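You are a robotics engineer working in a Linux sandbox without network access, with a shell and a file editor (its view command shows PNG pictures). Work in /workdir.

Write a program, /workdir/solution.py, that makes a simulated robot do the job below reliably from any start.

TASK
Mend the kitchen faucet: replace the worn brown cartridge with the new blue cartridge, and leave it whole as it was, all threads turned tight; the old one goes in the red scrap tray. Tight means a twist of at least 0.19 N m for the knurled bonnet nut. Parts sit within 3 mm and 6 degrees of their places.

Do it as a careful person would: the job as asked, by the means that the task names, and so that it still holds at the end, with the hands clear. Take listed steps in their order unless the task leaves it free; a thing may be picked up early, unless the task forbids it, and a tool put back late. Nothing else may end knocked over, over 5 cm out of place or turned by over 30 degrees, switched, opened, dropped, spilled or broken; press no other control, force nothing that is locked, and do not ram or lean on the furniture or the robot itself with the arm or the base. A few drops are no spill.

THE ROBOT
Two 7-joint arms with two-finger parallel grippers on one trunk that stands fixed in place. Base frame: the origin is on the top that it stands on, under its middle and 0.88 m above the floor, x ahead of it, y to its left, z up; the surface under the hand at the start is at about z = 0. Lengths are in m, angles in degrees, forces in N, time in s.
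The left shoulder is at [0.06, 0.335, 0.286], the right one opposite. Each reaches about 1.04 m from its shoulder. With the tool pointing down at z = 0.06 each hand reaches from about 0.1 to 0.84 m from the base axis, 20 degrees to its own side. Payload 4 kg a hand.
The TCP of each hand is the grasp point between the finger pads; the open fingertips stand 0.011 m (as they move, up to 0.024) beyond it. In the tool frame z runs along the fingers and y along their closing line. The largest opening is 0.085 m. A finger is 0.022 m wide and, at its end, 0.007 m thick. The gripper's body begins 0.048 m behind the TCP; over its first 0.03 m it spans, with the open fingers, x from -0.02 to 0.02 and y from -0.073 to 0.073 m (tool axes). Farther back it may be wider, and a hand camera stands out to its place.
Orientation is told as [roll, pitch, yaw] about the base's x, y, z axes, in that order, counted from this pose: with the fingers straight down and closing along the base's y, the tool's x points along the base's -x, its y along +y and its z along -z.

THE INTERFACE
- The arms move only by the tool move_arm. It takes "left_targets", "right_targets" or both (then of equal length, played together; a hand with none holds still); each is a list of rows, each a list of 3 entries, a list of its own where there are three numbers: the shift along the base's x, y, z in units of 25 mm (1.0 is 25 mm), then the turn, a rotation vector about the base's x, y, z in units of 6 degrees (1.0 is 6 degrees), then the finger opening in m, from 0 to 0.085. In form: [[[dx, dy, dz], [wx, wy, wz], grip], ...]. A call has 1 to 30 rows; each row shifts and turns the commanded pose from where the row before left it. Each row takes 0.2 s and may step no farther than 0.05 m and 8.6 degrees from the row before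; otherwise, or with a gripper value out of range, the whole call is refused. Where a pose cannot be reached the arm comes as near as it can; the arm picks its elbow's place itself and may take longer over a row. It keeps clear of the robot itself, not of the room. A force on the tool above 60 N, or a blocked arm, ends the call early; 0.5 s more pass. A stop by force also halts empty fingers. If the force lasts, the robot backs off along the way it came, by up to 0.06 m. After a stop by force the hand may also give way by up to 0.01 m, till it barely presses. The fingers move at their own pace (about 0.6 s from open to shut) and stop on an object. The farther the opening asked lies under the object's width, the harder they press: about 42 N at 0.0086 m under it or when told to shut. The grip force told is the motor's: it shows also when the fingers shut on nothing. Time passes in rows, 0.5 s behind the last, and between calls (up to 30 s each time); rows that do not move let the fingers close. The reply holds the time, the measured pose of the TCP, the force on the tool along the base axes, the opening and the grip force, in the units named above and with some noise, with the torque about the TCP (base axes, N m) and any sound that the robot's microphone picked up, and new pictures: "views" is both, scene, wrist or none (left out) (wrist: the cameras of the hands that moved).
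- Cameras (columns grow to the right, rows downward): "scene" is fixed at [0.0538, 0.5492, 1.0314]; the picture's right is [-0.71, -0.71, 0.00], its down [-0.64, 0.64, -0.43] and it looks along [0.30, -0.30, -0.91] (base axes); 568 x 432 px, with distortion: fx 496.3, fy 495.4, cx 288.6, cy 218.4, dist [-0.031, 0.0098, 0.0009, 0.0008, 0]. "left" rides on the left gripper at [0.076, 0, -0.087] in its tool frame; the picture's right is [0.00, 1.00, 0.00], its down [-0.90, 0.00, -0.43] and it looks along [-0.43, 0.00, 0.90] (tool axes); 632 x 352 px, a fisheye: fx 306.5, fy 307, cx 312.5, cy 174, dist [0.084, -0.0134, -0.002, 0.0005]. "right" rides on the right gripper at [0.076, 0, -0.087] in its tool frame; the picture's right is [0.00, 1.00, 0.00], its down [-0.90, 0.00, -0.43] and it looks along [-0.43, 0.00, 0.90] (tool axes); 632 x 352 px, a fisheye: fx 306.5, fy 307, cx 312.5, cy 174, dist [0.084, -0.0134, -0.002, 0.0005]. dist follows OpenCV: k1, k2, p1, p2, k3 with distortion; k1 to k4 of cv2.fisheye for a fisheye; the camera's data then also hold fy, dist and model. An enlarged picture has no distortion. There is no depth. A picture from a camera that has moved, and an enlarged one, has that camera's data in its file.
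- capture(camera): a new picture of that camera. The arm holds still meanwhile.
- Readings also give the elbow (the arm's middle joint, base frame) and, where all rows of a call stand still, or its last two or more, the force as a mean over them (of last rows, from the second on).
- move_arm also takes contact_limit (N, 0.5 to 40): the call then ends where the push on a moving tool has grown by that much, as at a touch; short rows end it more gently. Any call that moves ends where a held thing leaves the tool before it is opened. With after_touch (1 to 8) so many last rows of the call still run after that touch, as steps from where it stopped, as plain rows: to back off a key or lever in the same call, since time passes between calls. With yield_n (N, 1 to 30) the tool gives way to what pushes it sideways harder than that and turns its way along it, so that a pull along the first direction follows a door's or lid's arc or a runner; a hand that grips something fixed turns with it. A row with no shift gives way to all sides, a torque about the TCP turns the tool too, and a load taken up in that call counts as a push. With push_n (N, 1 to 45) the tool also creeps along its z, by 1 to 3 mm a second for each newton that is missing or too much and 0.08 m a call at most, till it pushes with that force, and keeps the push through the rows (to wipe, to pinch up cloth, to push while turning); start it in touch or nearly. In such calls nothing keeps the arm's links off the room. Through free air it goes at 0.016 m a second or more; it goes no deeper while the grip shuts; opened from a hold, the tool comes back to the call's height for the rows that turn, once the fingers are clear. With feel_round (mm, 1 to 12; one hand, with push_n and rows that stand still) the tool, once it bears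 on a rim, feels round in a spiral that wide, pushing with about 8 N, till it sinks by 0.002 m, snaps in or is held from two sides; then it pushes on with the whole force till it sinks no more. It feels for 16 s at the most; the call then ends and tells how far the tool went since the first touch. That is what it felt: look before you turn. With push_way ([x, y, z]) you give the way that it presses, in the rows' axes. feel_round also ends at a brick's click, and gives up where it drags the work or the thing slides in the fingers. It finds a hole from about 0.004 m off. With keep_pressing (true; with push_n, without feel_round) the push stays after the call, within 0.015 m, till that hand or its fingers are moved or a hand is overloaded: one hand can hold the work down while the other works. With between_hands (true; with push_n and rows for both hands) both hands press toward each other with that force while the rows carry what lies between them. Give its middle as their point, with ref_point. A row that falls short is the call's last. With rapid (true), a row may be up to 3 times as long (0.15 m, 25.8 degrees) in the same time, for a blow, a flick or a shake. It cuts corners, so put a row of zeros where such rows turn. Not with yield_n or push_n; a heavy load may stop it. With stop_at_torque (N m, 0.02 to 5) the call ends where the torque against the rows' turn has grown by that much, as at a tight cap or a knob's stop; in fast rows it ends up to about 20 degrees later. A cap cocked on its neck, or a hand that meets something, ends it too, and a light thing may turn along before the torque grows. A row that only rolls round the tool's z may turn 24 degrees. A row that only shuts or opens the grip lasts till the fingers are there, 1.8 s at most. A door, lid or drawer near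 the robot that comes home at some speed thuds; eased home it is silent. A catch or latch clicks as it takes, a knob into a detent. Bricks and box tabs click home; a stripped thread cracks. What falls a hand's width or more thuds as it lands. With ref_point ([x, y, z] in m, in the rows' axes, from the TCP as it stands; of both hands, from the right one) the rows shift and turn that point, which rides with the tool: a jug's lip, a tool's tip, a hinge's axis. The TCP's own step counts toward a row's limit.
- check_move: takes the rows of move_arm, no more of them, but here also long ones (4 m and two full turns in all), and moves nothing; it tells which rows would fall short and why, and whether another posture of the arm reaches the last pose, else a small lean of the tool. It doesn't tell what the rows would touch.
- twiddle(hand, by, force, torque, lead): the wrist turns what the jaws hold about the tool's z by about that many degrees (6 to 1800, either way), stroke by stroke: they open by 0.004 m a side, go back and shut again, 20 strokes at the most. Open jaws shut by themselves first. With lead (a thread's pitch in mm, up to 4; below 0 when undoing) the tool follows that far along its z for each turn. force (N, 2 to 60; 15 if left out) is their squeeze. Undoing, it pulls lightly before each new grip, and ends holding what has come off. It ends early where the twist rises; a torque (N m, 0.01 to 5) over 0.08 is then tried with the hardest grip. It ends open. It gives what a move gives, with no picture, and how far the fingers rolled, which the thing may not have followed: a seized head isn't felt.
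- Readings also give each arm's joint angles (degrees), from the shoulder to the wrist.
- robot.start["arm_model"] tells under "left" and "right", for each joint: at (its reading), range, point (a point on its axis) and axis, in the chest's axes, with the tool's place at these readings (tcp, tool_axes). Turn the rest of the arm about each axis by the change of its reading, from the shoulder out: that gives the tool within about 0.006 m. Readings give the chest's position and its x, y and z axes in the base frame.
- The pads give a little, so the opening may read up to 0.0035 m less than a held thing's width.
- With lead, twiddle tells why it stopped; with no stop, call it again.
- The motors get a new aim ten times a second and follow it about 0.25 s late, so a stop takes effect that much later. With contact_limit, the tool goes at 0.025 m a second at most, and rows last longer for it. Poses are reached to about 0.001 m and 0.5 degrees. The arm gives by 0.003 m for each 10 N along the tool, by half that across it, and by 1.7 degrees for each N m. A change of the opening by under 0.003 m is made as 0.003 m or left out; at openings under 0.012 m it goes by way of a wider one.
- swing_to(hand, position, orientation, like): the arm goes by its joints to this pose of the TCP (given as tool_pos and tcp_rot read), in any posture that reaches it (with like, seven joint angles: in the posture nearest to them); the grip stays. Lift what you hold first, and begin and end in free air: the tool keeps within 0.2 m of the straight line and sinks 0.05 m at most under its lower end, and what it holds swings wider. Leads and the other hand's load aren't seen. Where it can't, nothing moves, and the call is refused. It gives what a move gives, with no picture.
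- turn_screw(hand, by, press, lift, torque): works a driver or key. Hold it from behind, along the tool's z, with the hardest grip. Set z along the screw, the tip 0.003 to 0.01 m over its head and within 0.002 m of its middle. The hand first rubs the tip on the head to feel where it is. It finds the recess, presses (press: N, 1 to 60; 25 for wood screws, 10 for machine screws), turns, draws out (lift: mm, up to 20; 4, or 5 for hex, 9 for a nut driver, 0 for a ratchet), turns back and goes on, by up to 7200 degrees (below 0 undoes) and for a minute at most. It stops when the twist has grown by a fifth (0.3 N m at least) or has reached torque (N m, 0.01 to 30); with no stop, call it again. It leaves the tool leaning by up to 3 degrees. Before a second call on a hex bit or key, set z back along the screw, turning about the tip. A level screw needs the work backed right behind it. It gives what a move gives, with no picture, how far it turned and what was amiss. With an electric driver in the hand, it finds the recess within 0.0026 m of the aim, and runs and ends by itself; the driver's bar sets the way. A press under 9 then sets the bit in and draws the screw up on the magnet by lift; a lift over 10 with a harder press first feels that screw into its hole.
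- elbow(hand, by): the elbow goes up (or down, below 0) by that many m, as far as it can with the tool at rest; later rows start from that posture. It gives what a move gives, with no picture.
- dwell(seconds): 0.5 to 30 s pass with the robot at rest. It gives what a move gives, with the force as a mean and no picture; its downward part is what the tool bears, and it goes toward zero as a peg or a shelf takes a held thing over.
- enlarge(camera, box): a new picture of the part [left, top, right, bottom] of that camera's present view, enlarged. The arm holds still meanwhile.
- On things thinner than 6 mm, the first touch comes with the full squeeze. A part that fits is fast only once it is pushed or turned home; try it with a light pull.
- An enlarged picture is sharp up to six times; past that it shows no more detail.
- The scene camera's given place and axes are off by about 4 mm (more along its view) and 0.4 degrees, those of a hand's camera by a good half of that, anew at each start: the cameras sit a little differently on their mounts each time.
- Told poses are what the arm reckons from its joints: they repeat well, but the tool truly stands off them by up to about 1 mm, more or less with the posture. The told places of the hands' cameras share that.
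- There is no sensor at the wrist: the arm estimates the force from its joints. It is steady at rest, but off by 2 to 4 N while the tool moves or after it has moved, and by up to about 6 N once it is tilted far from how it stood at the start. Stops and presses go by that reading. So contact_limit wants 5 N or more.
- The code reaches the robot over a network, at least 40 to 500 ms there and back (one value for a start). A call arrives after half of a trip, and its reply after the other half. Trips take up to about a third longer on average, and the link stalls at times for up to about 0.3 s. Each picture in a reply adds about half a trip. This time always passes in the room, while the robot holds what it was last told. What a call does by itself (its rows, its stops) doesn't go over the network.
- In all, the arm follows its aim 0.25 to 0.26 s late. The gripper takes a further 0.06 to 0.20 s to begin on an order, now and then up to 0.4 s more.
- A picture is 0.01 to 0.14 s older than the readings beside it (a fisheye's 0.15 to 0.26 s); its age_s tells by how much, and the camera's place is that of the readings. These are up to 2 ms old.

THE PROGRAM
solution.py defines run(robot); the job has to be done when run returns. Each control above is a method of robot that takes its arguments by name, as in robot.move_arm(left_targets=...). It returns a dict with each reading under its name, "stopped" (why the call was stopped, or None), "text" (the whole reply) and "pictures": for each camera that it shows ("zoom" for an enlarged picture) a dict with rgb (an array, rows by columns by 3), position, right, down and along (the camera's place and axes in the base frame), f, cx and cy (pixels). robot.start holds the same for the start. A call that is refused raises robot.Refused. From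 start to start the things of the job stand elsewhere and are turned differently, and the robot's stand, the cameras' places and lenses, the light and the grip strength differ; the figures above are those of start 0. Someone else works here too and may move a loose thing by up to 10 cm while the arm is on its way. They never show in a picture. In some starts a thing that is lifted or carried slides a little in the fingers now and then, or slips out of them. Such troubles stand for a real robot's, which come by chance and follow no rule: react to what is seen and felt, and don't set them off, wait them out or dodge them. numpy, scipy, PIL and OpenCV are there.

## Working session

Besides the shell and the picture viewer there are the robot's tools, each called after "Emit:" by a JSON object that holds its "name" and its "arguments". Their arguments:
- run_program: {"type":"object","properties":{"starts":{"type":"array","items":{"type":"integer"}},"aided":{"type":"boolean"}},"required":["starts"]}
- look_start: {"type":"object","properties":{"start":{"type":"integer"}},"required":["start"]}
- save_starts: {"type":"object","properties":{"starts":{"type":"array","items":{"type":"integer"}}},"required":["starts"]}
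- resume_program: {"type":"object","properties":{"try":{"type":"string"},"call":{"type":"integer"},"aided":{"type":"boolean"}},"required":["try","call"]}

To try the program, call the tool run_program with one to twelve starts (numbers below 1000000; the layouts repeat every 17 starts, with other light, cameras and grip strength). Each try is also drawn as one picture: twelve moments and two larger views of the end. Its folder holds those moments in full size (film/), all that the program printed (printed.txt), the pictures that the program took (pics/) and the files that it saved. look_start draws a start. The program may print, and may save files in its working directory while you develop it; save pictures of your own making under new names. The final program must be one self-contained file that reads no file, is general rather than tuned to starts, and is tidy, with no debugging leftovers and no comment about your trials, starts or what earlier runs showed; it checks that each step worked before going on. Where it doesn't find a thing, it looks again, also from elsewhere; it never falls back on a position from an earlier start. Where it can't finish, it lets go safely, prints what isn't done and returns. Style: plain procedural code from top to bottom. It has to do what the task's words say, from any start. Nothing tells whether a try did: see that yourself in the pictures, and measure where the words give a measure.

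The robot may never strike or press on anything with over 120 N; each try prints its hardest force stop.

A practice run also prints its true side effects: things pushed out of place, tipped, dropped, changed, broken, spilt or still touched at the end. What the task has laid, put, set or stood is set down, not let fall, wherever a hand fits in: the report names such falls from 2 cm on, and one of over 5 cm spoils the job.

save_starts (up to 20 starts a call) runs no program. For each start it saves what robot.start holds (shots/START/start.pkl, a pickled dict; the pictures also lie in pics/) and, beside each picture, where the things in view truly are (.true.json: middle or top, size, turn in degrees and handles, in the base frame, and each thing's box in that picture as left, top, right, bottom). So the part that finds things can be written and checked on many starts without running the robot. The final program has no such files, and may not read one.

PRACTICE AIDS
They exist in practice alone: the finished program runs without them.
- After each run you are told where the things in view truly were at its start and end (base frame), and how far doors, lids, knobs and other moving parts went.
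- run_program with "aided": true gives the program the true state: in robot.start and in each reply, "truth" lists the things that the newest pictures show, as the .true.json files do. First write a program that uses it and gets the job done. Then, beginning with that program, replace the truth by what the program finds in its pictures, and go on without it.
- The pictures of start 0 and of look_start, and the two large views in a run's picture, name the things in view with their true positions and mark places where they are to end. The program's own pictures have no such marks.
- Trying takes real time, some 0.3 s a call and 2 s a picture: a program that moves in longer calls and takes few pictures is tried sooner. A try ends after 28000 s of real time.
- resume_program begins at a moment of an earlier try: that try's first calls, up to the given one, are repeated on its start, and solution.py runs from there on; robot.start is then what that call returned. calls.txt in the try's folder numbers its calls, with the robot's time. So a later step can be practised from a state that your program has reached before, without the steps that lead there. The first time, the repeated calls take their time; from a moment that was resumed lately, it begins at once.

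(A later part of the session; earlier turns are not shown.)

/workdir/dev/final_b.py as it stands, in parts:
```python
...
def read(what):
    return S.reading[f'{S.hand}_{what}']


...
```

```bash
cd /workdir && sed -n 860,1290p solution.py
```

```text
    return np.clip((beyond.max(-1) - 0.08) / 0.3, 0, 1)


def likely_places(name, views):
    """Where a survey shows something blue, for the new cartridge, or else something that was not there."""
    grid = apply(S.bench, lattice(np.arange(-330, 260, 4), np.arange(-600, 600, 4))[:, :, 0])
    grid[..., 2] = floor_under(grid) + 15
    known = other_parts(name) + ([] if name == 'new' else S.first_parts)
    counts = [blot(view, known, np.ones(view.shades.shape[:2], np.float32)) for view in views]
    signs = [count * (tint(view, 'blue') if name == 'new' else changes(view, before))
             for view, before, count in zip(views, S.first_views, counts)]
    heat = spread_over(grid, views, signs).sum(0) / (spread_over(grid, views, counts).sum(0) + 1)
    heat = cv2.GaussianBlur(heat, (0, 0), 3)
    for _ in range(5):
        place = grid.reshape(-1, 3)[heat.argmax()]
        if heat.max() > 0.02:
            yield place
        heat[norm(grid - place) < 50] = 0


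def looks_blue(name, T, views):
    body = apply(T, [[[0, 0, z] for z in range(12, 40, 2)]])
    return spread_over(body, views, [tint(view, 'blue') for view in views]).mean() > 0.25


def best_fit(name, guesses, views, spread, axes=np.eye(4)):
    """The best supported of the poses that some guesses lead to, and its support."""
    others = things(name)
    fits = [refine(name, T, views, spread, others, axes) for T in guesses]
    return max(((T, support(name, T, views, others)) for T in fits), key=lambda fit: fit[1])


def find_rib(name, T, views):
    """A cartridge's pose with the right turn about its own axis."""
    spins = [T @ pose(yaw=spin) for spin in range(0, 360, 6)]
    marks = np.array([support(name, spun, views) for spun in spins]).reshape(4, -1)
    return best_fit(name, spins[marks.sum(0).argmax()::marks.shape[1]], views, (1, 1, 1, 2, 2, 5), T)


def round_body(name):
    return 'hub' if name == 'lever' else name


def end_for_end(name):
    return pose(UP * PARTS[name].skin[:, 2].max(), roll=180)


def can_rest(name, T):
    """Whether a part at T is on the faucet, or lies on something without being inside anything."""
    middle = centre(name, T)
    if min(off_axis(middle), off_axis(T[:3, 3])) < 20:
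        return lowest(round_body(name), T) > PARTS[name].seat - 4
    taken = any(norm(middle - centre(other, at)) < 20 for other, at in S.where.items()
                if other != name and at is not None)
    return not taken and -8 < distance(room(name), apply(T, PARTS[name].skin)).min() < 5


def unlike(poses, angle):
    """Those of some poses that are turned by more than an angle from all that come before them."""
    kept = []
    for T in poses:
        if all(turn_between(T, other) > angle for other in kept):
            kept.append(T)
    return kept


def resting_guesses(name, point, views):
    """Rough poses for a part that stands or lies on the floor near a point, or sits on the faucet."""
    others = things(name)
    shifts = lattice(np.arange(-36, 37, 3), np.arange(-36, 37, 3), (0, 8, 16)).reshape(-1, 3)
    shifts[:, 2] += floor_under(point + shifts) - floor_under(point)
    guesses = [T for other, T in S.last.items() if other == name and norm(centre(name, T) - point) < 50]
    for up in (UP, *PARTS[name].rests):
        yaws = range(0, 360, 10) if name == 'lever' or abs(up[2]) < 1 else [0]
        lying = [S.bench @ pose(yaw=yaw) @ turned(swing(up, UP)) for yaw in yaws]
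        lying = [shifted(T, [*(point - centre(name, T))[:2], floor_under(point) - lowest(name, T)]) for T in lying]
        guesses += unlike(slide(name, lying, shifts, views, others), 45)[:4]
    if off_axis(point) < 65:
        leans = [np.eye(4)] + [pose(yaw=way, pitch=lean) @ pose(yaw=-way)
                               for lean in (12, 26, 40) for way in range(0, 360, 60 if lean < 20 else 30)]
        yaws = (0, -20, 20) if name == 'lever' else [0]
        perched = [seat(name) @ lean @ pose(UP * 25, yaw) for lean in leans for yaw in yaws]
        shifts = lattice(np.arange(-9, 10, 3), np.arange(-9, 10, 3), np.arange(-24, 45, 3)).reshape(-1, 3)
        guesses += [seat(name), *unlike(slide(name, perched, shifts, views, others), 10)[:4]]
    return guesses


def propped_guesses(name, point, views):
    """Rough poses for a part that leans at any slant on something near a point."""
    body, others = round_body(name), things(name)
    slants = np.array([pose(point, way, slant) @ pose(-PARTS[body].middle)
                       for slant in range(9, 90 if name == 'ring' else 180, 18)
                       for way in np.arange(0, 360, 18 / np.sin(np.radians(slant)))])
    shifts = lattice(*[np.arange(-56, 57, 3.5)] * 3).reshape(-1, 3)
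    gaps = distance(room(name), point + shifts)
    shifts = shifts[(norm(shifts) < 60) & (gaps > 2) & (gaps < norm(PARTS[body].skin - PARTS[body].middle).max())]
    table, guesses = matches(body, slants, shifts, views, others), []
    for _ in range(100 if name == 'lever' else 30):
        i, j = np.unravel_index(table.argmax(), table.shape)
        guesses.append(refine(body, shifted(slants[i], shifts[j]), views, ANYHOW, others))
        table[np.ix_(slants[:, :3, 2] @ slants[i, :3, 2] > 0.9, norm(shifts - shifts[j]) < 8)] = -1
    guesses = sorted(guesses, key=lambda T: -support(body, T, views, others))[:6]
    if name == 'lever':
        ends = [T @ end for T in guesses for end in (np.eye(4), end_for_end(body))]
        spun = [T @ pose(yaw=spin) for T in unlike(ends, 5) for spin in range(0, 360, 8)]
        guesses = unlike(slide(name, spun, lattice(*[(-2, 0, 2)] * 3).reshape(-1, 3), views, others), 15)[:10]
    return guesses


def identify(name, guesses, views):
    """The pose that some rough guesses for a part lead to, and its support."""
    others = things(name)
    fits = [refine(name, T, views, ANYHOW, others) for T in guesses]
    T, _ = best_fit(name, [T for T in fits if can_rest(name, T)] or fits, views, ANYHOW)
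    guesses = [T] + [shifted(T, by * axis) for axis in np.eye(3) for by in (7, -7)]
    if name != 'ring':
        guesses.append(refine(name, T @ end_for_end(name), views, ANYHOW, others))
    T, mark = best_fit(name, guesses, views, ANYHOW)
    if PARTS[name].shape is CARTRIDGE:
        T, mark = find_rib(name, T, views)
        mark *= looks_blue(name, T, views) == (name == 'new')
    return T, mark if can_rest(name, T) else 0.7 * mark


def inspect(name, point):
    """Look for a part at a point, and once more if it shows dimly or off to the side: its pose and support."""
    best = None, -1
    with suppress(Mishap):
        for _ in range(2):
            views = look_round(point)
            for guess in (resting_guesses, propped_guesses):
                fit = identify(name, guess(name, point, views), views)
                best = max(best, fit, key=lambda one: one[1])
                if fit[1] > SURE:
                    break
            T, mark = best
            if mark < 0.38 or mark > SURE and norm(centre(name, T) - point) < 45:
                break
            point = centre(name, T)
    return best


def places_to_look(name):
    if name in S.hints:
        yield S.hints.pop(name)
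    yield from likely_places(name, survey())
    yield centre(name, seat(name))


def locate(name):
    """The pose of a part, which is looked for if it is not known."""
    for _ in range(3):
        if S.where[name] is None:
            fingers(85)
            best = LIKELY
            for place in places_to_look(name):
                T, mark = inspect(name, place)
                if mark > best:
                    best, S.where[name] = mark, T
                if mark > SURE:
                    break
    if S.where[name] is None:
        raise Stuck(f'the {PARTS[name].title} is nowhere to be seen')
    return S.where[name]


def forget(name, T):
    """Have a part looked for again, first at T."""
    S.where[name], S.hints[name], S.last[name] = None, centre(name, T), T


def confirm(name, T, spread=RESTING):
    """See from where the hand is that a part is at T, and return its exact pose."""
    forget(name, T)
    view = look(centre(name, T))
    found, mark = best_fit(name, [T], [view], spread)
    if mark < LIKELY or norm(centre(name, found) - centre(name, T)) > 6:
        raise Mishap(f'the {PARTS[name].title} is not where it was')
    S.where[name] = found
    S.hints.pop(name, None)
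    return found


def review(name):
    """After trouble with a part: look at it afresh, and see whether the others on the board have moved."""
    fingers(85)
    if S.where[name] is not None:
        forget(name, S.where[name])
    for other, T in loose_parts(name):
        with suppress(Mishap):
            travel(sights_of(centre(other, T))[0][0])
            confirm(other, T)
    for other in (name, *S.where):
        locate(other)
    S.unsure, S.taken = False, []


def check_hold():
    """See how the part sits between the fingers; it may have slid."""
    name, T, hand = S.held.name, held_pose(), hand_pose()
    views = [look(centre(name, T))]
    shifts = lattice(np.arange(-10, 11, 2), 0, np.arange(-16, 7, 2)).reshape(-1, 3) @ hand[:3, :3].T
    pads = hand @ pose(UP * (8 - reach(S.held.width)))
    swung = [pads @ pose(pitch=pitch) @ inverse(pads) @ T for pitch in range(-32, 33, 8)]
    found, mark = best_fit(name, [T], views, (2, 1, 2, 0.5, 2, 2), hand)
    slid, slid_mark = best_fit(name, slide(name, swung, shifts, views)[:3], views, (2, 1, 2, 0.5, 5, 2), hand)
    if slid_mark > mark + 0.05:
        found, mark = slid, slid_mark
    if mark > 0.4:
        S.held.inside = inverse(hand) @ found


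def find_bench():
    """Find the job board, choose the arm that works there, and move the other one away."""
    pictures = S.robot.start['pictures']
    mark, S.bench = spot_bench([make_view(picture) for picture in pictures.values()])
    if mark < 0.4:
        for hand in SHOULDERS:
            park(hand, 0)
        mark, S.bench = spot_bench([make_view(S.robot.capture(camera=name)['pictures'][name]) for name in pictures])
    if mark < 0.25:
        raise Stuck('the job board is nowhere to be seen')
    worker, idle = ('left', 'right') if S.bench[1, 3] > 0 else ('right', 'left')
    park(idle, heading(S.bench[:, 0]))
    S.hand, S.lens = worker, pictures[worker]
    reading, S.reading = S.reading, S.robot.start
    S.camera = inverse(hand_pose()) @ make_view(S.lens).eye
    S.reading = reading
    under_shelf = apply(inverse(S.bench), hand_pose()[:3, 3])[0]
    go(shifted(hand_pose(), -max(under_shelf, 0) * S.bench[:3, 0]))
    S.tray = S.bench @ pose((*TRAY_PLACE, 0))
    S.where.update({name: seat(name) for name in ('lever', 'dome')})
    return True


def remount(shift, views):
    """Take the camera to sit elsewhere on the hand, by a shift along the hand's axes."""
    change = inverse(S.camera @ S.mount) @ pose(shift) @ S.camera @ S.mount
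    S.mount = S.mount @ change
    for view in views:
        view.eye = view.eye @ change


def calibrate(views, span):
    """Set the bench frame by views of the lever from all round, which also tell how the camera sits on the hand."""
    shifts = lattice(np.arange(-span, span + 1, 2), np.arange(-span, span + 1, 2)).reshape(-1, 3)
    guesses = [seat('lever') @ pose(yaw=yaw) for yaw in np.linspace(-0.4, 0.4, 7) * span]
    seen = [best_fit('lever', slide('lever', guesses, shifts, [view])[:2], [view], (3, 3, 0, 0, 0, 3))[0]
            for view in views]
    rows = np.vstack([np.c_[np.eye(2), -(view.eye @ inverse(S.camera))[:2, :2]] for view in views])
    x, y, *offset = np.linalg.pinv(rows) @ np.ravel([T[:2, 3] for T in seen])
    remount((*offset, 0), views)
    lever = pose((x, y, PARTS['lever'].seat), np.median([heading(T[:, 0]) for T in seen]))
    for _ in range(2):
        lever = refine('lever', lever, views, (3, 3, 1, 0, 0, 3), camera_spread=(2, 2, 2, 0.3, 0.3, 0.3))
    if support('lever', lever, views) < SURE:
        raise Mishap('the faucet cannot be made out')
    # Upright views cannot tell the camera's height on the hand from the lever's, which is known.
    remount(UP * (PARTS['lever'].seat - lever[2, 3]), views)
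    S.bench = pose((*lever[:2, 3], 0), heading(lever[:, 0]))
    S.where.update({name: seat(name) for name in (*STACK, 'old')})


def find_faucet():
    """Find the faucet's axis, first roughly and then from near."""
    S.mount = np.eye(4)
    unwind()
    travel(S.bench @ pose((-30, 0, 310), 0, -10))
    S.bench = spot_bench([look()])[1]
    for yaws, heights, radius, span in (((-110, 0, 110), [290], 95, 30), ((110, 0, -110), [290, 205], 45, 6)):
        views = []
        for yaw, height in product(yaws, heights):
            travel(S.bench @ pose(UP * height, yaw))
            views.append(look(centre('lever', seat('lever')), radius))
        calibrate(views, span)
    return True


def find_tray(views):
    """Update the tray's place; tells how far off it was."""
    mark, found = spot_tray(views)
    if mark < 0.4:
        raise Mishap('the tray is not in sight')
    moved, S.tray = norm(found[:3, 3] - S.tray[:3, 3]), found
    return moved


def take_stock():
    """Find the tray and the new cartridge, and keep pictures of how the board looks before the work."""
    S.first_views = survey()
    find_tray(S.first_views[:1])
    for place in islice(likely_places('new', S.first_views), 1):
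        S.hints['new'] = place
    locate('new')
    S.first_parts = other_parts()
    return True


# ---------------------------------------------------------------- taking and setting down

BACK_OFF = pose(UP * 55)
SPACING = 22


def grasps(name, T, makeshift=False):
    """Ways to grip a part at T. `inside` is the part's pose in the hand; a `straight` grasp is one to fit it by.

    A `makeshift` grasp, for a tight spot, is by the fingers' very ends and may bear on a rib.
    """
    part, (depth, step, give) = PARTS[name], (3.5, 7.5, 3.5) if makeshift else (8, 15, 0.6)
    first_spin = heading(T[2]) if tilt(T) > 20 and name != 'lever' else 0
    lines = [(width, pose(UP * height, first_spin + spin), 4 * i)
             for i, (width, height) in enumerate(part.bands) for spin in np.arange(0, 360, step) if i or not makeshift]
    lines += [(width, pose(yaw=first_spin) @ frame @ pose(yaw=flip), 20)
              for width, frame in part.flats for flip in (0, 180)]
    for width, line, cost in lines:
        if abs((T @ line)[2, 1]) < (0.45 if makeshift else 0.3):
            for lean in np.arange(-180, 180, step):
                grip = line @ pose(pitch=lean) @ pose(UP * (reach(width) - depth))
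                hand = T @ grip
                if tilt(hand) < 62 and reachable(hand) and clearance(hand, width, [(part.shape, T)]) > -give:
                    awkward = abs(wrap(split(hand)[0] - heading(S.bench[:, 0]))) + 8 * strain(hand)
                    yield SimpleNamespace(name=name, width=width, inside=inverse(grip), straight=cost == lean == 0,
                                          cost=cost + tilt(hand) ** 2 / 100 + awkward / 30 + 30 * abs(hand[2, 1]))


def jaws_for(grasp, T):
    """The opening with which the hand can come to a part at T for this grasp, or None."""
    hand, itself, bodies = T @ inverse(grasp.inside), [(PARTS[grasp.name].shape, T)], room(grasp.name)
    for width in np.minimum(grasp.width + np.array([18, 12, 8]), 85):
        way = [hand @ pose(UP * back) for back in (0, 12, 30)]
        if (all(clearance(at, width, bodies) > 0.8 and clearance(at, width, itself) > 2 for at in way)
                and free_for_travel(hand @ BACK_OFF, width, bodies)):
            return width
    return None


def landings(grasp):
    """How a held part may be let go on a flat floor: (cost, its orientation, the gap under it, is it final)."""
    name, arm = grasp.name, grasp.inside[2, :3]
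    toward_arm = unit(swing(UP, arm))
    slants = (0, 8) if PARTS[name].shape is CARTRIDGE else (0, 12, 24)
    ups = [(turned(toward_arm * slant)[:3, 2], 1.5 * slant, True) for slant in slants if slant <= tilt(grasp.inside)]
    side = unit(arm * [1, 1, 0])
    if norm(arm[:2]) > 0.1 and (name != 'lever' or -0.8 < side[0] < 0.3):
        ups.append((side, 20 if name == 'old' else 150, name == 'old'))
    for up, cost, final in ups:
        lean = angle_between(up, arm)
        if lean < 68:
            T = turned(swing(up, UP))
            hand = apply(T @ inverse(grasp.inside), gripper(round(grasp.width + 8)).skin)
            gap = max(lowest(name, T) + 1 - hand[:, 2].min(), 0)
            if gap < 12:
                yield cost + lean ** 2 / 100 + 4 * gap, T, gap, final


def hover(name):
    """From how far above a part is lowered by feel: from the tray's rim, or from over the other parts."""
    return UP * (25 if name == 'old' else 55)


def targets(grasp, orientation, gap):
    """Free poses to set a held part down in, the handiest first."""
    name, bodies, others = grasp.name, room(grasp.name), other_parts(grasp.name) + S.taken
    if name == 'old':
        frame, wish, spots = S.tray, (0, 0), lattice((-20, 0, 20), (-10, 0, 10)).reshape(-1, 3)
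    else:
        frame, wish, spots = S.bench, PARTS[name].aside, SPOTS
    spots = apply(frame, spots[np.argsort(norm(spots[:, :2] - wish))])
    facing = heading(S.bench[:, 0]) - split(orientation @ inverse(grasp.inside))[0]
    turns = [pose(yaw=facing + yaw) @ orientation for yaw in sorted(range(-165, 181, 15), key=abs)]
    spots = spots[distance(others, spots + UP * 25) > 35]
    for spot in [*spots[:12], *spots[12::4]]:
        poses = [shifted(T, [*(spot - centre(name, T))[:2], floor_under(spot) + gap - lowest(name, T)]) for T in turns]
        for T in sorted(poses, key=lambda T: strain(T @ inverse(grasp.inside))):
            hand, points = T @ inverse(grasp.inside), apply(T, PARTS[name].skin)
            if (reachable(hand) and distance(others, points).min() > SPACING
                    and distance(bodies, points).min() > -0.5
                    and clearance(hand, grasp.width + 8, bodies) > 0.5
                    and free_for_travel(shifted(hand, hover(name)), grasp.width, bodies, grasp)
                    and free_for_travel(hand @ BACK_OFF, grasp.width + 8, bodies)):
                yield T


def good_target(grasp, orientation, gap, final):
    """A pose to set a held part down in, from which it can be stood upright unless it is final; or None."""
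    for T in islice(targets(grasp, orientation, gap), 0, 30, 3):
        if final or plan(grasp.name, shifted(T, -UP * gap), False, may_tumble=False):
            return T
    return None


def fitting_pose(grasp, height):
    """The hand's pose that holds a part on the faucet's axis, a height above its seat."""
    T = shifted(seat(grasp.name), UP * height)
    if not PARTS[grasp.name].keyed:
        T = T @ pose(yaw=-split(inverse(grasp.inside))[0])
    return T @ inverse(grasp.inside)


def plan(name, T, to_fit, may_tumble=True, makeshift=False):
    """A grasp for a part at T, its opening, and whether it serves to fit the part or to set it down; or None."""
    options = []
    for grasp in grasps(name, T, makeshift):
        if to_fit and grasp.straight and reachable(fitting_pose(grasp, 0)):
            options.append((grasp.cost - 100 + abs(posture(fitting_pose(grasp, 0)).roll) / 20, grasp, None))
        options += [(grasp.cost + cost, grasp, landing) for cost, *landing in landings(grasp)
                    if may_tumble or landing[2]]
    jaws, failures = {}, {True: 0, False: 0}
    for _, grasp, landing in sorted(options, key=lambda option: option[0]):
        if landing and failures[landing[2]] > 12:
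            continue
        if id(grasp) not in jaws:
            jaws[id(grasp)] = jaws_for(grasp, T)
        if jaws[id(grasp)] is None:
            continue
        if landing is None or good_target(grasp, *landing) is not None:
            return grasp, jaws[id(grasp)], landing is None
        failures[landing[2]] += 1
    return None


def shoves(name, T):
    """Ways to push a part at T into the open with the shut fingers: where the hand begins, and its shift."""
    itself, bodies = [(PARTS[name].shape, T)], room(name)
    points, middle = apply(T, PARTS[name].skin), np.r_[centre(name, T)[:2], lowest(name, T)]
    tips = min(np.ptp(points[:, 2]) / 4, 8)
    shifts = [40 * pose(yaw=way)[:3, 0] for way in range(0, 360, 20)]
    shifts = [by for by in shifts if distance(bodies, points + UP * 3 + np.outer((0.3, 0.6, 1), by)[:, None]).min() > 0]
    shifts.sort(key=lambda by: -min(distance(bodies, middle + by + UP * 60), 55))
    for by in shifts:
```

```bash
cd /workdir && sed -n 1290,1660p solution.py
```

```text
    for by in shifts:
        if any(jaws_for(grasp, shifted(T, by)) for grasp in grasps(name, shifted(T, by))):
            for lean, yaw in product((0, 15, -15, 30, -30), range(0, 360, 90)):
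                hand = pose(middle, heading(by), roll=lean) @ pose(UP * reach(0), yaw)
                hand = shifted(hand, UP * (middle[2] + tips - apply(hand, gripper(0).skin)[:, 2].min()))
                while clearance(hand, 0, itself) < 3:
                    hand = shifted(hand, -by / 20)
                sweep = [hand @ pose(UP * 25), *(shifted(hand, by * part) for part in np.linspace(0, 1, 6))]
                if (reachable(hand) and all(clearance(at, 0, bodies) > 1 for at in sweep)
                        and all(free_for_travel(at @ BACK_OFF, 0, bodies) for at in (hand, sweep[-1]))):
                    yield hand, by


def shove(name, hand, by):
    """Push a part away from what keeps the fingers from getting round it."""
    fingers(0)
    travel(hand @ BACK_OFF)
    forget(name, shifted(S.where[name], by))
    if not go(hand, 5, contact_limit=8) or off_by(hand) < 4:
        go(shifted(hand_pose(), by), 5, contact_limit=10)
    go(hand_pose() @ BACK_OFF)


def come_to(grasp, width):
    """Bring the open fingers round a part, seeing to the last that it is still there."""
    name = grasp.name
    fingers(width)
    travel(S.where[name] @ inverse(grasp.inside) @ BACK_OFF)
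    hand = confirm(name, S.where[name]) @ inverse(grasp.inside)
    go(hand @ pose(UP * 45))
    if go(hand, 5, contact_limit=10) and off_by(hand) > 2.5:
        go(hand @ BACK_OFF)
        raise Mishap('the fingers met something')
    try:
        confirm(name, S.where[name])
    except Mishap:
        go(hand @ BACK_OFF)
        raise


def take(grasp):
    """Shut the fingers on the part between them, and lift it a little."""
    name = grasp.name
    T = S.where[name]
    forget(name, T)
    S.laid.discard(name)
    S.snapped = False
    fingers(0)
    if abs(opening() - grasp.width) > 5:
        fingers(grasp.width + 18)
        go(hand_pose() @ BACK_OFF)
        raise Mishap(f'the fingers did not get the {PARTS[name].title}')
    inside = inverse(hand_pose()) @ T
    inside[1, 3] = grasp.inside[1, 3]
    if name == 'nut' and above_seat(name, T) < ENGAGED[name]:
        unscrew()
    S.held = SimpleNamespace(name=name, width=grasp.width, inside=inside)
    go(shifted(hand_pose(), UP * 20), 4)
    check_hold()


def let_go():
    """Open the fingers and draw back."""
    name, width, hand = S.held.name, S.held.width, hand_pose()
    forget(name, held_pose())
    S.held = None
    roomy = clearance(hand, width + 16, room(name)) > 0.5
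    fingers(width + (16 if roomy else 8))
    go(hand @ BACK_OFF, 12)


def release():
    """Lower the held part where it is till it stands, and let it go."""
    go(shifted(hand_pose(), -UP * (lowest(S.held.name, held_pose()) + 5)), 5, contact_limit=6)
    let_go()


def resting_place():
    """The best pose to let the held part go in, and the gap under it."""
    for _, orientation, gap, final in sorted(landings(S.held), key=lambda landing: landing[0]):
        target = good_target(S.held, orientation, gap, final)
        if target is not None:
            return target, gap
    release()
    raise Mishap('there is no better place for the part')


def set_down():
    """Set the held part down on the mat, or the worn cartridge in the tray."""
    name = S.held.name
    for _ in range(3):
        target, gap = resting_place()
        travel(shifted(target, hover(name)) @ inverse(S.held.inside))
        if name != 'old' or find_tray([look()]) < 25:
            break
    check_hold()
    hand = target @ inverse(S.held.inside)
    go(shifted(hand, hover(name) - UP * 3))
    go(shifted(hand, -UP * (0 if gap else 5)), 4, contact_limit=6)
    if hand_pose()[2, 3] > hand[2, 3] + 8:
        S.taken.append((PARTS[name].shape, target))
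        go(BACK_OFF @ hand_pose())
        raise Mishap(f'something stands where the {PARTS[name].title} should go')
    let_go()
    S.laid.add(name)
    if tilt(target) < 3 and tilt(hand) < 20:
        confirm(name, shifted(target, -UP * gap))


# ---------------------------------------------------------------- the faucet

STROKE = 190
TWIST = 0.3
ENGAGED = {'new': 3, 'ring': 3, 'nut': 8, 'dome': 3, 'lever': 14}


def above_seat(name, T):
    """How far above its seat a part is; infinite unless it stands on the faucet the right way."""
    off = inverse(seat(name)) @ T
    askew = PARTS[name].keyed and abs(heading(off[:, 0])) > 6
    return np.inf if askew or norm(off[:2, 3]) > 3 or tilt(off) > 5 else off[2, 3]


def roll_to(roll, height):
    """Turn the open hand round the faucet's axis to a roll of the wrist, at a height."""
    goal = pose((*S.bench[:2, 3], height), heading(S.bench[:3, 3] - SHOULDERS[S.hand]) + roll)
    play(steps_through(straight_line(hand_pose(), goal), 25), still=0)
    raise_elbow()
    settle(goal, 0.7)


def screw(by, **options):
    """Turn the hand about the vertical, following the nut's thread."""
    count = int(abs(by) / 8) + 1
    return play([np.array([0, 0, PITCH / 360, 0, 0, 1]) * by / count] * count, **options)


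def unscrew():
    """Undo the nut stroke by stroke, till it follows a light pull; it is then left in the grip."""
    height = hand_pose()[2, 3]
    for stroke in range(14):
        gripping = hand_pose()
        if not go(shifted(gripping, UP * 7), 2, contact_limit=9):
            return
        go(gripping)
        fingers(62)
        roll_to(-STROKE / 2, height + min(stroke * STROKE * PITCH / 360, 4))
        fingers(0)
        screw(STROKE, still=0)
    raise Stuck('the bonnet nut does not come off')


def twist():
    """The torque about the vertical, read at rest."""
    play([], still=4)
    return read('moment')[2]


def bears_twist():
    """Turn the nut on in small steps; tells whether it stands against the twist that counts as tight."""
    fingers(62)
    idle = twist()
    fingers(0)
    for _ in range(12):
        screw(-2, still=0)
        if twist() - idle > TWIST + 0.1:
            break
    loaded = twist()
    fingers(62)
    return loaded - twist() > TWIST


def tighten():
    """Run the nut down its thread till it has twice proved tight."""
    height = PARTS['nut'].seat + PARTS['nut'].bands[0][1] + reach(50) - 6
    fingers(62)
    travel(S.bench @ pose(UP * (height + 55)))
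    go(S.bench @ pose(UP * height), 5, contact_limit=10)
    proofs = 0
    for _ in range(20):
        roll_to(STROKE / 2, height)
        fingers(44)
        proofs += screw(-STROKE, still=0, stop_at_torque=0.25) and bears_twist()
        fingers(62)
        if proofs == 2:
            break
    roll_to(0, height)
    go(hand_pose() @ BACK_OFF)
    if not proofs:
        raise Mishap('the bonnet nut does not get tight')


def press_lever():
    """Press the lever onto its stem with the shut fingers, twisting a little to and fro, till it snaps home."""
    touching = S.bench @ pose(UP * (S.where['lever'][2, 3] + 28 + reach(0)))
    travel(shifted(touching, UP * 30))
    fingers(0)
    for angle, force in ((1, 0), (2, 0), (2, 49), (3, 52), (3, 54)):
        go(shifted(touching, -UP * 20), 4, contact_limit=8)
        play([], still=12, push_n=45)
        for _ in range(8):
            if not S.snapped and norm(np.array(read('contact_force'))) < force:
                play([(0, 0, -0.8, 0, 0, 0)], still=3)
        if not S.snapped:
            play([(0, 0, 0, 0, 0, angle * way) for way in (1, 0, -1, -1, 0, 1) * 4])
        go(shifted(touching, UP * 30))
        if S.snapped:
            return fingers(70)
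    raise Mishap('the lever does not snap home')


def held_gap():
    return held_pose()[2, 3] - PARTS[S.held.name].seat


def insert():
    """Lower the held part onto the faucet, feeling for its place if it catches, and let it go."""
    name = S.held.name
    clear = (101 if name == 'new' else 155) + MARGIN + 3 - PARTS[name].seat
    travel(fitting_pose(S.held, clear))
    for yaw in (0, 3, -3, 6, -6) if PARTS[name].keyed else (0, 0, 0):
        check_hold()
        turn = S.bench @ pose(yaw=yaw) @ inverse(S.bench)
        above = turn @ fitting_pose(S.held, clear - MARGIN)
        go(above)
        settle(above, 0.3)
        go(turn @ fitting_pose(S.held, -5), 5, contact_limit=8)
        play([], still=5, push_n=12)
        if held_gap() > ENGAGED[name] + 1.5:
            play([], push_n=10, feel_round=3)
        if held_gap() < ENGAGED[name] + 1.5:
            if name != 'nut':
                play([], still=10, push_n=20)
            gap = held_gap()
            let_go()
            confirm(name, shifted(seat(name), UP * max(gap, 0)), ON_AXIS)
            return
        go(shifted(hand_pose(), UP * (clear - held_gap())), 8)
    raise Mishap(f'the {PARTS[name].title} does not go in')


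# ---------------------------------------------------------------- the job

def carry_out(grasp, width, fits):
    """Take a part as planned, and fit it, turn it over or set it down."""
    come_to(grasp, width)
    take(grasp)
    if fits:
        insert()
    else:
        set_down()


def make_room(name):
    """Take a neighbour away that crowds a part, or else push the part into the open."""
    points = apply(S.where[name], PARTS[name].skin)
    for other, T in loose_parts(name):
        if distance([(PARTS[other].shape, T)], points).min() < SPACING - 4:
            chosen = plan(other, T, False)
            if chosen:
                return carry_out(*chosen)
    for hand, by in shoves(name, S.where[name]):
        return shove(name, hand, by)
    raise Stuck(f'the {PARTS[name].title} lies where the hand cannot take it')


def shift_part(name, to_fit):
    """Bring a part one move nearer to the faucet, or to its place on the board."""
    chosen = plan(name, S.where[name], to_fit)
    if chosen is None:
        review(name)
        chosen = plan(name, S.where[name], to_fit) or plan(name, S.where[name], to_fit, makeshift=True)
    if chosen is None:
        make_room(name)
    else:
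        carry_out(*chosen)


def take_off(name):
    """A step in getting a part from the faucet onto the board; tells whether it stands there."""
    T = locate(name)
    done = tilt(T) < 5 and T[2, 3] < 21 and norm(apply(S.bench, SPOTS) - T[:3, 3]).min() < 30
    if not done:
        shift_part(name, False)
    return done


def scrap(name):
    """A step in getting a part into the tray; tells whether it has been set down there."""
    T = locate(name)
    if not in_tray(centre(name, T)) or (name not in S.laid and plan(name, T, False)):
        shift_part(name, False)
        return False
    fingers(85)
    travel(sights_of(S.tray[:3, 3])[0][0])
    find_tray([look()])
    return in_tray(centre(name, confirm(name, T)))


def put_on(name):
    """A step in getting a part onto the faucet; tells whether it is home."""
    gap = above_seat(name, locate(name))
    if gap > ENGAGED[name]:
        shift_part(name, True)
        return False
    if name == 'nut':
        tighten()
    elif name == 'lever':
        press_lever()
    else:
        return True
    if above_seat(name, confirm(name, seat(name), ON_AXIS)) < 2:
        return True
    shift_part(name, False)
    return False


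def persist(step, *names):
    """Repeat a step, through any mishaps, till it tells that it is done."""
    for _ in range(16):
        try:
            if S.held:
                set_down()
            if S.unsure and names:
                review(*names)
            if step(*names):
                return
        except Mishap as mishap:
            S.unsure = True
            print(f'Trying anew: {mishap}.')
    raise Stuck('a step keeps going wrong')


def withdraw():
    """Let go of what is held, and take the hand clear."""
    if S.held:
        release()
    if S.tray is not None:
        fingers(opening() + 12)
        follow_route(S.bench @ OVERHEAD)


def run(robot):
    S.__dict__.update(robot=robot, reading=robot.start, tray=None, held=None, snapped=False, bumps=0,
                      hints={}, last={}, laid=set(), unsure=False, taken=[])
    S.where = dict.fromkeys((*STACK, 'old', 'new'))
    steps = [('find the job board', find_bench),
             ('find the faucet', find_faucet),
             ('find the tray and the new cartridge', take_stock),
             *[(f'take off the {PARTS[name].title}', take_off, name) for name in STACK],
             ('scrap the worn cartridge', scrap, 'old'),
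             *[(f'fit the {PARTS[name].title}', put_on, name) for name in ('new', *STACK[::-1])],
             ('see that the worn cartridge is still in the tray', scrap, 'old')]
    try:
        while steps:
            persist(*steps[0][1:])
            steps.pop(0)
        print('The faucet is mended.')
    except (Stuck, robot.Refused, ValueError, cv2.error) as trouble:
        print(f"Stopped: {trouble}. Not done: {', '.join(step[0] for step in steps)}.")
    try:
        withdraw()
    except (Mishap, Stuck, robot.Refused) as trouble:
        print(f'The hand is not clear: {trouble}.')
```

```bash
cd /workdir && cat > /tmp/lint.py <<'E'
import ast,sys,re
src=open(sys.argv[1]).read(); t=ast.parse(src)
for f in ast.walk(t):
    if isinstance(f,ast.FunctionDef):
        loads={n.id for n in ast.walk(f) if isinstance(n,ast.Name) and isinstance(n.ctx,ast.Load)}
        stores={n.id for n in ast.walk(f) if isinstance(n,ast.Name) and isinstance(n.ctx,ast.Store)}
        args={a.arg for a in f.args.args+f.args.kwonlyargs}
        for a in (args|stores)-loads-{'_'}: print('unused in',f.name,a)
loads={n.id for n in ast.walk(t) if isinstance(n,ast.Name) and isinstance(n.ctx,ast.Load)}
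for n in t.body:
    names=[]
    if isinstance(n,(ast.FunctionDef,ast.ClassDef)): names=[n.name]
    elif isinstance(n,ast.Assign): names=[x.id for tg in n.targets for x in ast.walk(tg) if isinstance(x,ast.Name)]
    elif isinstance(n,(ast.Import,ast.ImportFrom)): names=[a.asname or a.name for a in n.names]
    for x in names:
        if x not in loads and x!='run': print('unused top',x)
E
python /tmp/lint.py solution.py
grep -l looks_blue dev/src/*.py | xargs sed -i 's/def looks_blue(name, T, views)/def looks_blue(T, views)/; s/mark \*= looks_blue(name, T, views)/mark *= looks_blue(T, views)/'
cat dev/src/*.py > solution.py; diff solution.py dev/final_b.py; echo --; python /tmp/lint.py solution.py; python -c "import solution"; cp solution.py dev/final_c.py
```

```text
unused in looks_blue name
880c880
< def looks_blue(T, views):
---
> def looks_blue(name, T, views):
980c980
<         mark *= looks_blue(T, views) == (name == 'new')
---
>         mark *= looks_blue(name, T, views) == (name == 'new')
--
```

Emit:
{"name": "run_program", "arguments": {"starts": [340,341,342,343,344,345,346,347,348,349,350,351]}}

```text
start 340: the program ran to its end; ended at 780 s after 411 calls; force stops 0; side effects: none; picture: runs/033_start340/film.png
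truly, at the start (base frame, m): new blue cartridge middle [0.199, 0.274, 0.053], turned -76.0 degrees; dome cover middle [0.318, 0.413, 0.112], turned -91.0 degrees; lever handle middle [0.285, 0.414, 0.155], turned -91.0 degrees; red scrap tray top [0.304, 0.123, 0.019], turned -91.0 degrees; tape measure middle [0.577, 0.027, 0.38], turned -111.0 degrees; carpenters pencil middle [0.571, -0.083, 0.364], turned -178.0 degrees; outlet tester middle [0.549, 0.157, 0.377], turned -91.0 degrees; voltage pen middle [0.582, 0.517, 0.37], turned 179.0 degrees; laser measure middle [0.583, 0.417, 0.374], turned 179.0 degrees; moisture meter middle [0.581, 0.617, 0.373], turned 179.0 degrees; laser measure button middle [0.599, 0.417, 0.391], slid to -0.0 (shut 0.0, open 0.003); sander switch middle [0.484, 0.083, 0.108], turned to -25.0 degrees (shut -25.0, open 25.0); moisture meter button middle [0.608, 0.617, 0.389], slid to -0.0 (shut 0.0, open 0.003); voltage pen button middle [0.63, 0.516, 0.383], slid to -0.0 (shut 0.0, open 0.003); stud finder middle [0.588, 0.737, 0.376], turned 179.0 degrees; staple gun lever middle [0.564, -0.138, 0.134], turned to -0.0 degrees (shut 0.0, open 24.0)
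truly, at the end (base frame, m): dome cover middle [0.32, 0.414, 0.112], turned -91.0 degrees; lever handle middle [0.285, 0.413, 0.156], turned -90.0 degrees; worn brown cartridge middle [0.306, 0.125, 0.057], turned -91.0 degrees; red scrap tray top [0.304, 0.123, 0.019], turned -91.0 degrees; faucet body middle [0.271, 0.414, 0.058], turned -91.0 degrees; faucet job board middle [0.309, 0.413, 0.015], turned -91.0 degrees; laser measure middle [0.583, 0.417, 0.374], turned 179.0 degrees; laser measure button middle [0.599, 0.417, 0.391], slid to -0.0 (shut 0.0, open 0.003); voltage pen middle [0.582, 0.517, 0.37], turned 179.0 degrees; line laser middle [0.581, 0.287, 0.408], turned 179.0 degrees; faucet leaflet middle [0.555, 0.427, 0.133], turned -92.0 degrees; voltage pen button middle [0.63, 0.516, 0.383], slid to -0.0 (shut 0.0, open 0.003); line laser switch middle [0.591, 0.287, 0.463], turned to -25.0 degrees (shut -25.0, open 25.0); moisture meter middle [0.581, 0.617, 0.373], turned 179.0 degrees; outlet tester middle [0.549, 0.157, 0.377], turned -91.0 degrees; moisture meter button middle [0.608, 0.617, 0.389], slid to -0.0 (shut 0.0, open 0.003)
truly, parts that move: laser measure button slides from 0 (shut) to 3 (open) mm: -0 at the start, -0 to -0 on the way, -0 at the end; sander switch turns from -25 (shut) to 25 (open) degrees: -25 at the start, -25 to -25 on the way, -25 at the end; moisture meter button slides from 0 (shut) to 3 (open) mm: -0 at the start, -0 to -0 on the way, -0 at the end; voltage pen button slides from 0 (shut) to 3 (open) mm: -0 at the start, -0 to -0 on the way, -0 at the end; staple gun lever turns from 0 (shut) to 24 (open) degrees: -0 at the start, -0 to -0 on the way, -0 at the end; stud finder button slides from 0 (shut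) to 3 (open) mm: -0 at the start, -0 to -0 on the way, -0 at the end; line laser switch turns from -25 (shut) to 25 (open) degrees: -25 at the start, -25 to -25 on the way, -25 at the end; sanding pad turns from 0 (shut) to 360 (open) degrees: -0 at the start, -0 to -0 on the way, -0 at the end
The faucet is mended.

start 341: the program ran to its end; ended at 1104 s after 566 calls; force stops 0; side effects: none; picture: runs/033_start341/film.png
truly, at the start (base frame, m): new blue cartridge middle [0.367, 0.197, 0.053], turned 170.0 degrees; dome cover middle [0.344, 0.333, 0.112], turned -93.0 degrees; lever handle middle [0.31, 0.335, 0.155], turned -93.0 degrees; red scrap tray top [0.317, 0.044, 0.019], turned -93.0 degrees; outlet tester middle [0.564, 0.068, 0.377], turned -93.0 degrees; moisture meter middle [0.615, 0.526, 0.373], turned 177.0 degrees; voltage pen middle [0.612, 0.426, 0.37], turned 177.0 degrees; moisture meter button middle [0.642, 0.524, 0.389], slid to -0.0 (shut 0.0, open 0.003); tape measure middle [0.586, -0.064, 0.38], turned -113.0 degrees; line laser middle [0.601, 0.196, 0.408], turned 177.0 degrees; laser measure middle [0.609, 0.326, 0.374], turned 177.0 degrees; voltage pen button middle [0.66, 0.423, 0.383], slid to -0.0 (shut 0.0, open 0.003); laser measure button middle [0.625, 0.325, 0.391], slid to -0.0 (shut 0.0, open 0.003); stud finder middle [0.627, 0.645, 0.376], turned 177.0 degrees; line laser switch middle [0.611, 0.195, 0.463], turned to -25.0 degrees (shut -25.0, open 25.0); stud finder button middle [0.642, 0.644, 0.395], slid to -0.0 (shut 0.0, open 0.003)
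truly, at the end (base frame, m): dome cover middle [0.345, 0.333, 0.112], turned -93.0 degrees; lever handle middle [0.311, 0.336, 0.156], turned -94.0 degrees; worn brown cartridge middle [0.317, 0.044, 0.057], turned -93.0 degrees; red scrap tray top [0.317, 0.044, 0.019], turned -93.0 degrees; faucet body middle [0.296, 0.336, 0.058], turned -94.0 degrees; faucet job board middle [0.334, 0.334, 0.015], turned -93.0 degrees; laser measure middle [0.609, 0.326, 0.374], turned 177.0 degrees; laser measure button middle [0.625, 0.325, 0.391], slid to -0.0 (shut 0.0, open 0.003); voltage pen middle [0.612, 0.426, 0.37], turned 177.0 degrees; line laser middle [0.601, 0.196, 0.408], turned 177.0 degrees; faucet leaflet middle [0.585, 0.326, 0.133], turned -92.0 degrees; voltage pen button middle [0.66, 0.423, 0.383], slid to -0.0 (shut 0.0, open 0.003); line laser switch middle [0.611, 0.195, 0.463], turned to -25.0 degrees (shut -25.0, open 25.0); moisture meter middle [0.615, 0.526, 0.373], turned 177.0 degrees; outlet tester middle [0.564, 0.068, 0.377], turned -93.0 degrees; red scrap tray middle [0.317, 0.044, 0.029], turned -93.0 degrees
truly, parts that move: moisture meter button slides from 0 (shut) to 3 (open) mm: -0 at the start, -0 to -0 on the way, -0 at the end; voltage pen button slides from 0 (shut) to 3 (open) mm: -0 at the start, -0 to -0 on the way, -0 at the end; laser measure button slides from 0 (shut) to 3 (open) mm: -0 at the start, -0 to -0 on the way, -0 at the end; line laser switch turns from -25 (shut) to 25 (open) degrees: -25 at the start, -25 to -25 on the way, -25 at the end; stud finder button slides from 0 (shut) to 3 (open) mm: -0 at the start, -0 to -0 on the way, -0 at the end; spares drawer slides from 0 (shut) to 133 (open) mm: 0 at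 the start, 0 to 0 on the way, 0 at the end; sander switch turns from -25 (shut) to 25 (open) degrees: -25 at the start, -25 to -25 on the way, -25 at the end; sanding pad turns from 0 (shut) to 360 (open) degrees: -0 at the start, -0 to -0 on the way, -0 at the end
The faucet is mended.

start 342: the program ran to its end; ended at 730 s after 362 calls; force stops 0; side effects: none; picture: runs/033_start342/film.png
truly, at the start (base frame, m): new blue cartridge middle [0.403, 0.186, 0.053], turned 49.0 degrees; dome cover middle [0.363, 0.348, 0.112], turned -97.0 degrees; lever handle middle [0.329, 0.352, 0.155], turned -97.0 degrees; red scrap tray top [0.319, 0.061, 0.019], turned -97.0 degrees; outlet tester middle [0.567, 0.07, 0.377], turned -97.0 degrees; sander switch middle [0.495, 0.003, 0.108], turned to -25.0 degrees (shut -25.0, open 25.0); tape measure middle [0.582, -0.062, 0.38], turned -117.0 degrees; carpenters pencil middle [0.564, -0.171, 0.364], turned 176.0 degrees; orbital sander middle [0.537, -0.016, 0.078], turned 83.0 degrees; red scrap tray middle [0.319, 0.061, 0.029], turned -97.0 degrees; voltage pen middle [0.636, 0.425, 0.37], turned 173.0 degrees; moisture meter middle [0.644, 0.525, 0.373], turned 173.0 degrees; laser measure middle [0.627, 0.325, 0.374], turned 173.0 degrees; line laser middle [0.612, 0.196, 0.408], turned 173.0 degrees; laser measure button middle [0.643, 0.323, 0.391], slid to -0.0 (shut 0.0, open 0.003); sander battery middle [0.614, -0.013, 0.083], turned 83.0 degrees
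truly, at the end (base frame, m): dome cover middle [0.363, 0.348, 0.112], turned -98.0 degrees; lever handle middle [0.329, 0.352, 0.156], turned -97.0 degrees; worn brown cartridge middle [0.318, 0.06, 0.057], turned -96.0 degrees; red scrap tray top [0.319, 0.061, 0.019], turned -97.0 degrees; faucet body middle [0.315, 0.353, 0.058], turned -97.0 degrees; faucet job board middle [0.353, 0.349, 0.015], turned -97.0 degrees; laser measure middle [0.627, 0.325, 0.374], turned 173.0 degrees; laser measure button middle [0.643, 0.323, 0.391], slid to -0.0 (shut 0.0, open 0.003); voltage pen middle [0.636, 0.425, 0.37], turned 173.0 degrees; line laser middle [0.612, 0.196, 0.408], turned 173.0 degrees; faucet leaflet middle [0.609, 0.343, 0.133], turned -97.0 degrees; voltage pen button middle [0.683, 0.419, 0.383], slid to -0.0 (shut 0.0, open 0.003); line laser switch middle [0.622, 0.195, 0.463], turned to -25.0 degrees (shut -25.0, open 25.0); moisture meter middle [0.644, 0.525, 0.373], turned 173.0 degrees; outlet tester middle [0.567, 0.07, 0.377], turned -97.0 degrees; red scrap tray middle [0.319, 0.061, 0.029], turned -97.0 degrees
truly, parts that move: sander switch turns from -25 (shut) to 25 (open) degrees: -25 at the start, -25 to -25 on the way, -25 at the end; laser measure button slides from 0 (shut) to 3 (open) mm: -0 at the start, -0 to -0 on the way, -0 at the end; voltage pen button slides from 0 (shut) to 3 (open) mm: -0 at the start, -0 to -0 on the way, -0 at the end; line laser switch turns from -25 (shut) to 25 (open) degrees: -25 at the start, -25 to -25 on the way, -25 at the end; flat battery gauge button slides from 0 (shut) to 2 (open) mm: -0 at the start, -0 to -0 on the way, -0 at the end; sanding pad turns from 0 (shut) to 360 (open) degrees: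 -0 at the start, -0 to -0 on the way, -0 at the end; spares drawer slides from 0 (shut) to 133 (open) mm: 0 at the start, 0 to 0 on the way, 0 at the end; sander battery gauge button slides from 0 (shut) to 2 (open) mm: -0 at the start, -0 to -0 on the way, -0 at the end
The faucet is mended.

start 343: the program ran to its end; ended at 921 s after 489 calls; force stops 0; side effects: none; picture: runs/033_start343/film.png
truly, at the start (base frame, m): new blue cartridge middle [0.424, -0.281, 0.053], turned -164.0 degrees; dome cover middle [0.33, -0.219, 0.112], turned -83.0 degrees; lever handle middle [0.297, -0.223, 0.155], turned -83.0 degrees; red scrap tray top [0.353, -0.508, 0.019], turned -83.0 degrees; moisture meter middle [0.564, 0.018, 0.373], turned -173.0 degrees; voltage pen middle [0.579, -0.081, 0.37], turned -173.0 degrees; moisture meter button middle [0.592, 0.021, 0.389], slid to -0.0 (shut 0.0, open 0.003); stud finder middle [0.556, 0.137, 0.376], turned -173.0 degrees; voltage pen button middle [0.626, -0.076, 0.383], slid to -0.0 (shut 0.0, open 0.003); laser measure middle [0.593, -0.181, 0.374], turned -173.0 degrees; outlet tester middle [0.592, -0.442, 0.377], turned -83.0 degrees; laser measure button middle [0.608, -0.179, 0.391], slid to -0.0 (shut 0.0, open 0.003); tape measure middle [0.637, -0.568, 0.38], turned -103.0 degrees; faucet leaflet middle [0.57, -0.135, 0.133], turned -84.0 degrees; line laser middle [0.607, -0.31, 0.408], turned -173.0 degrees; carpenters pencil middle [0.645, -0.678, 0.364], turned -170.0 degrees
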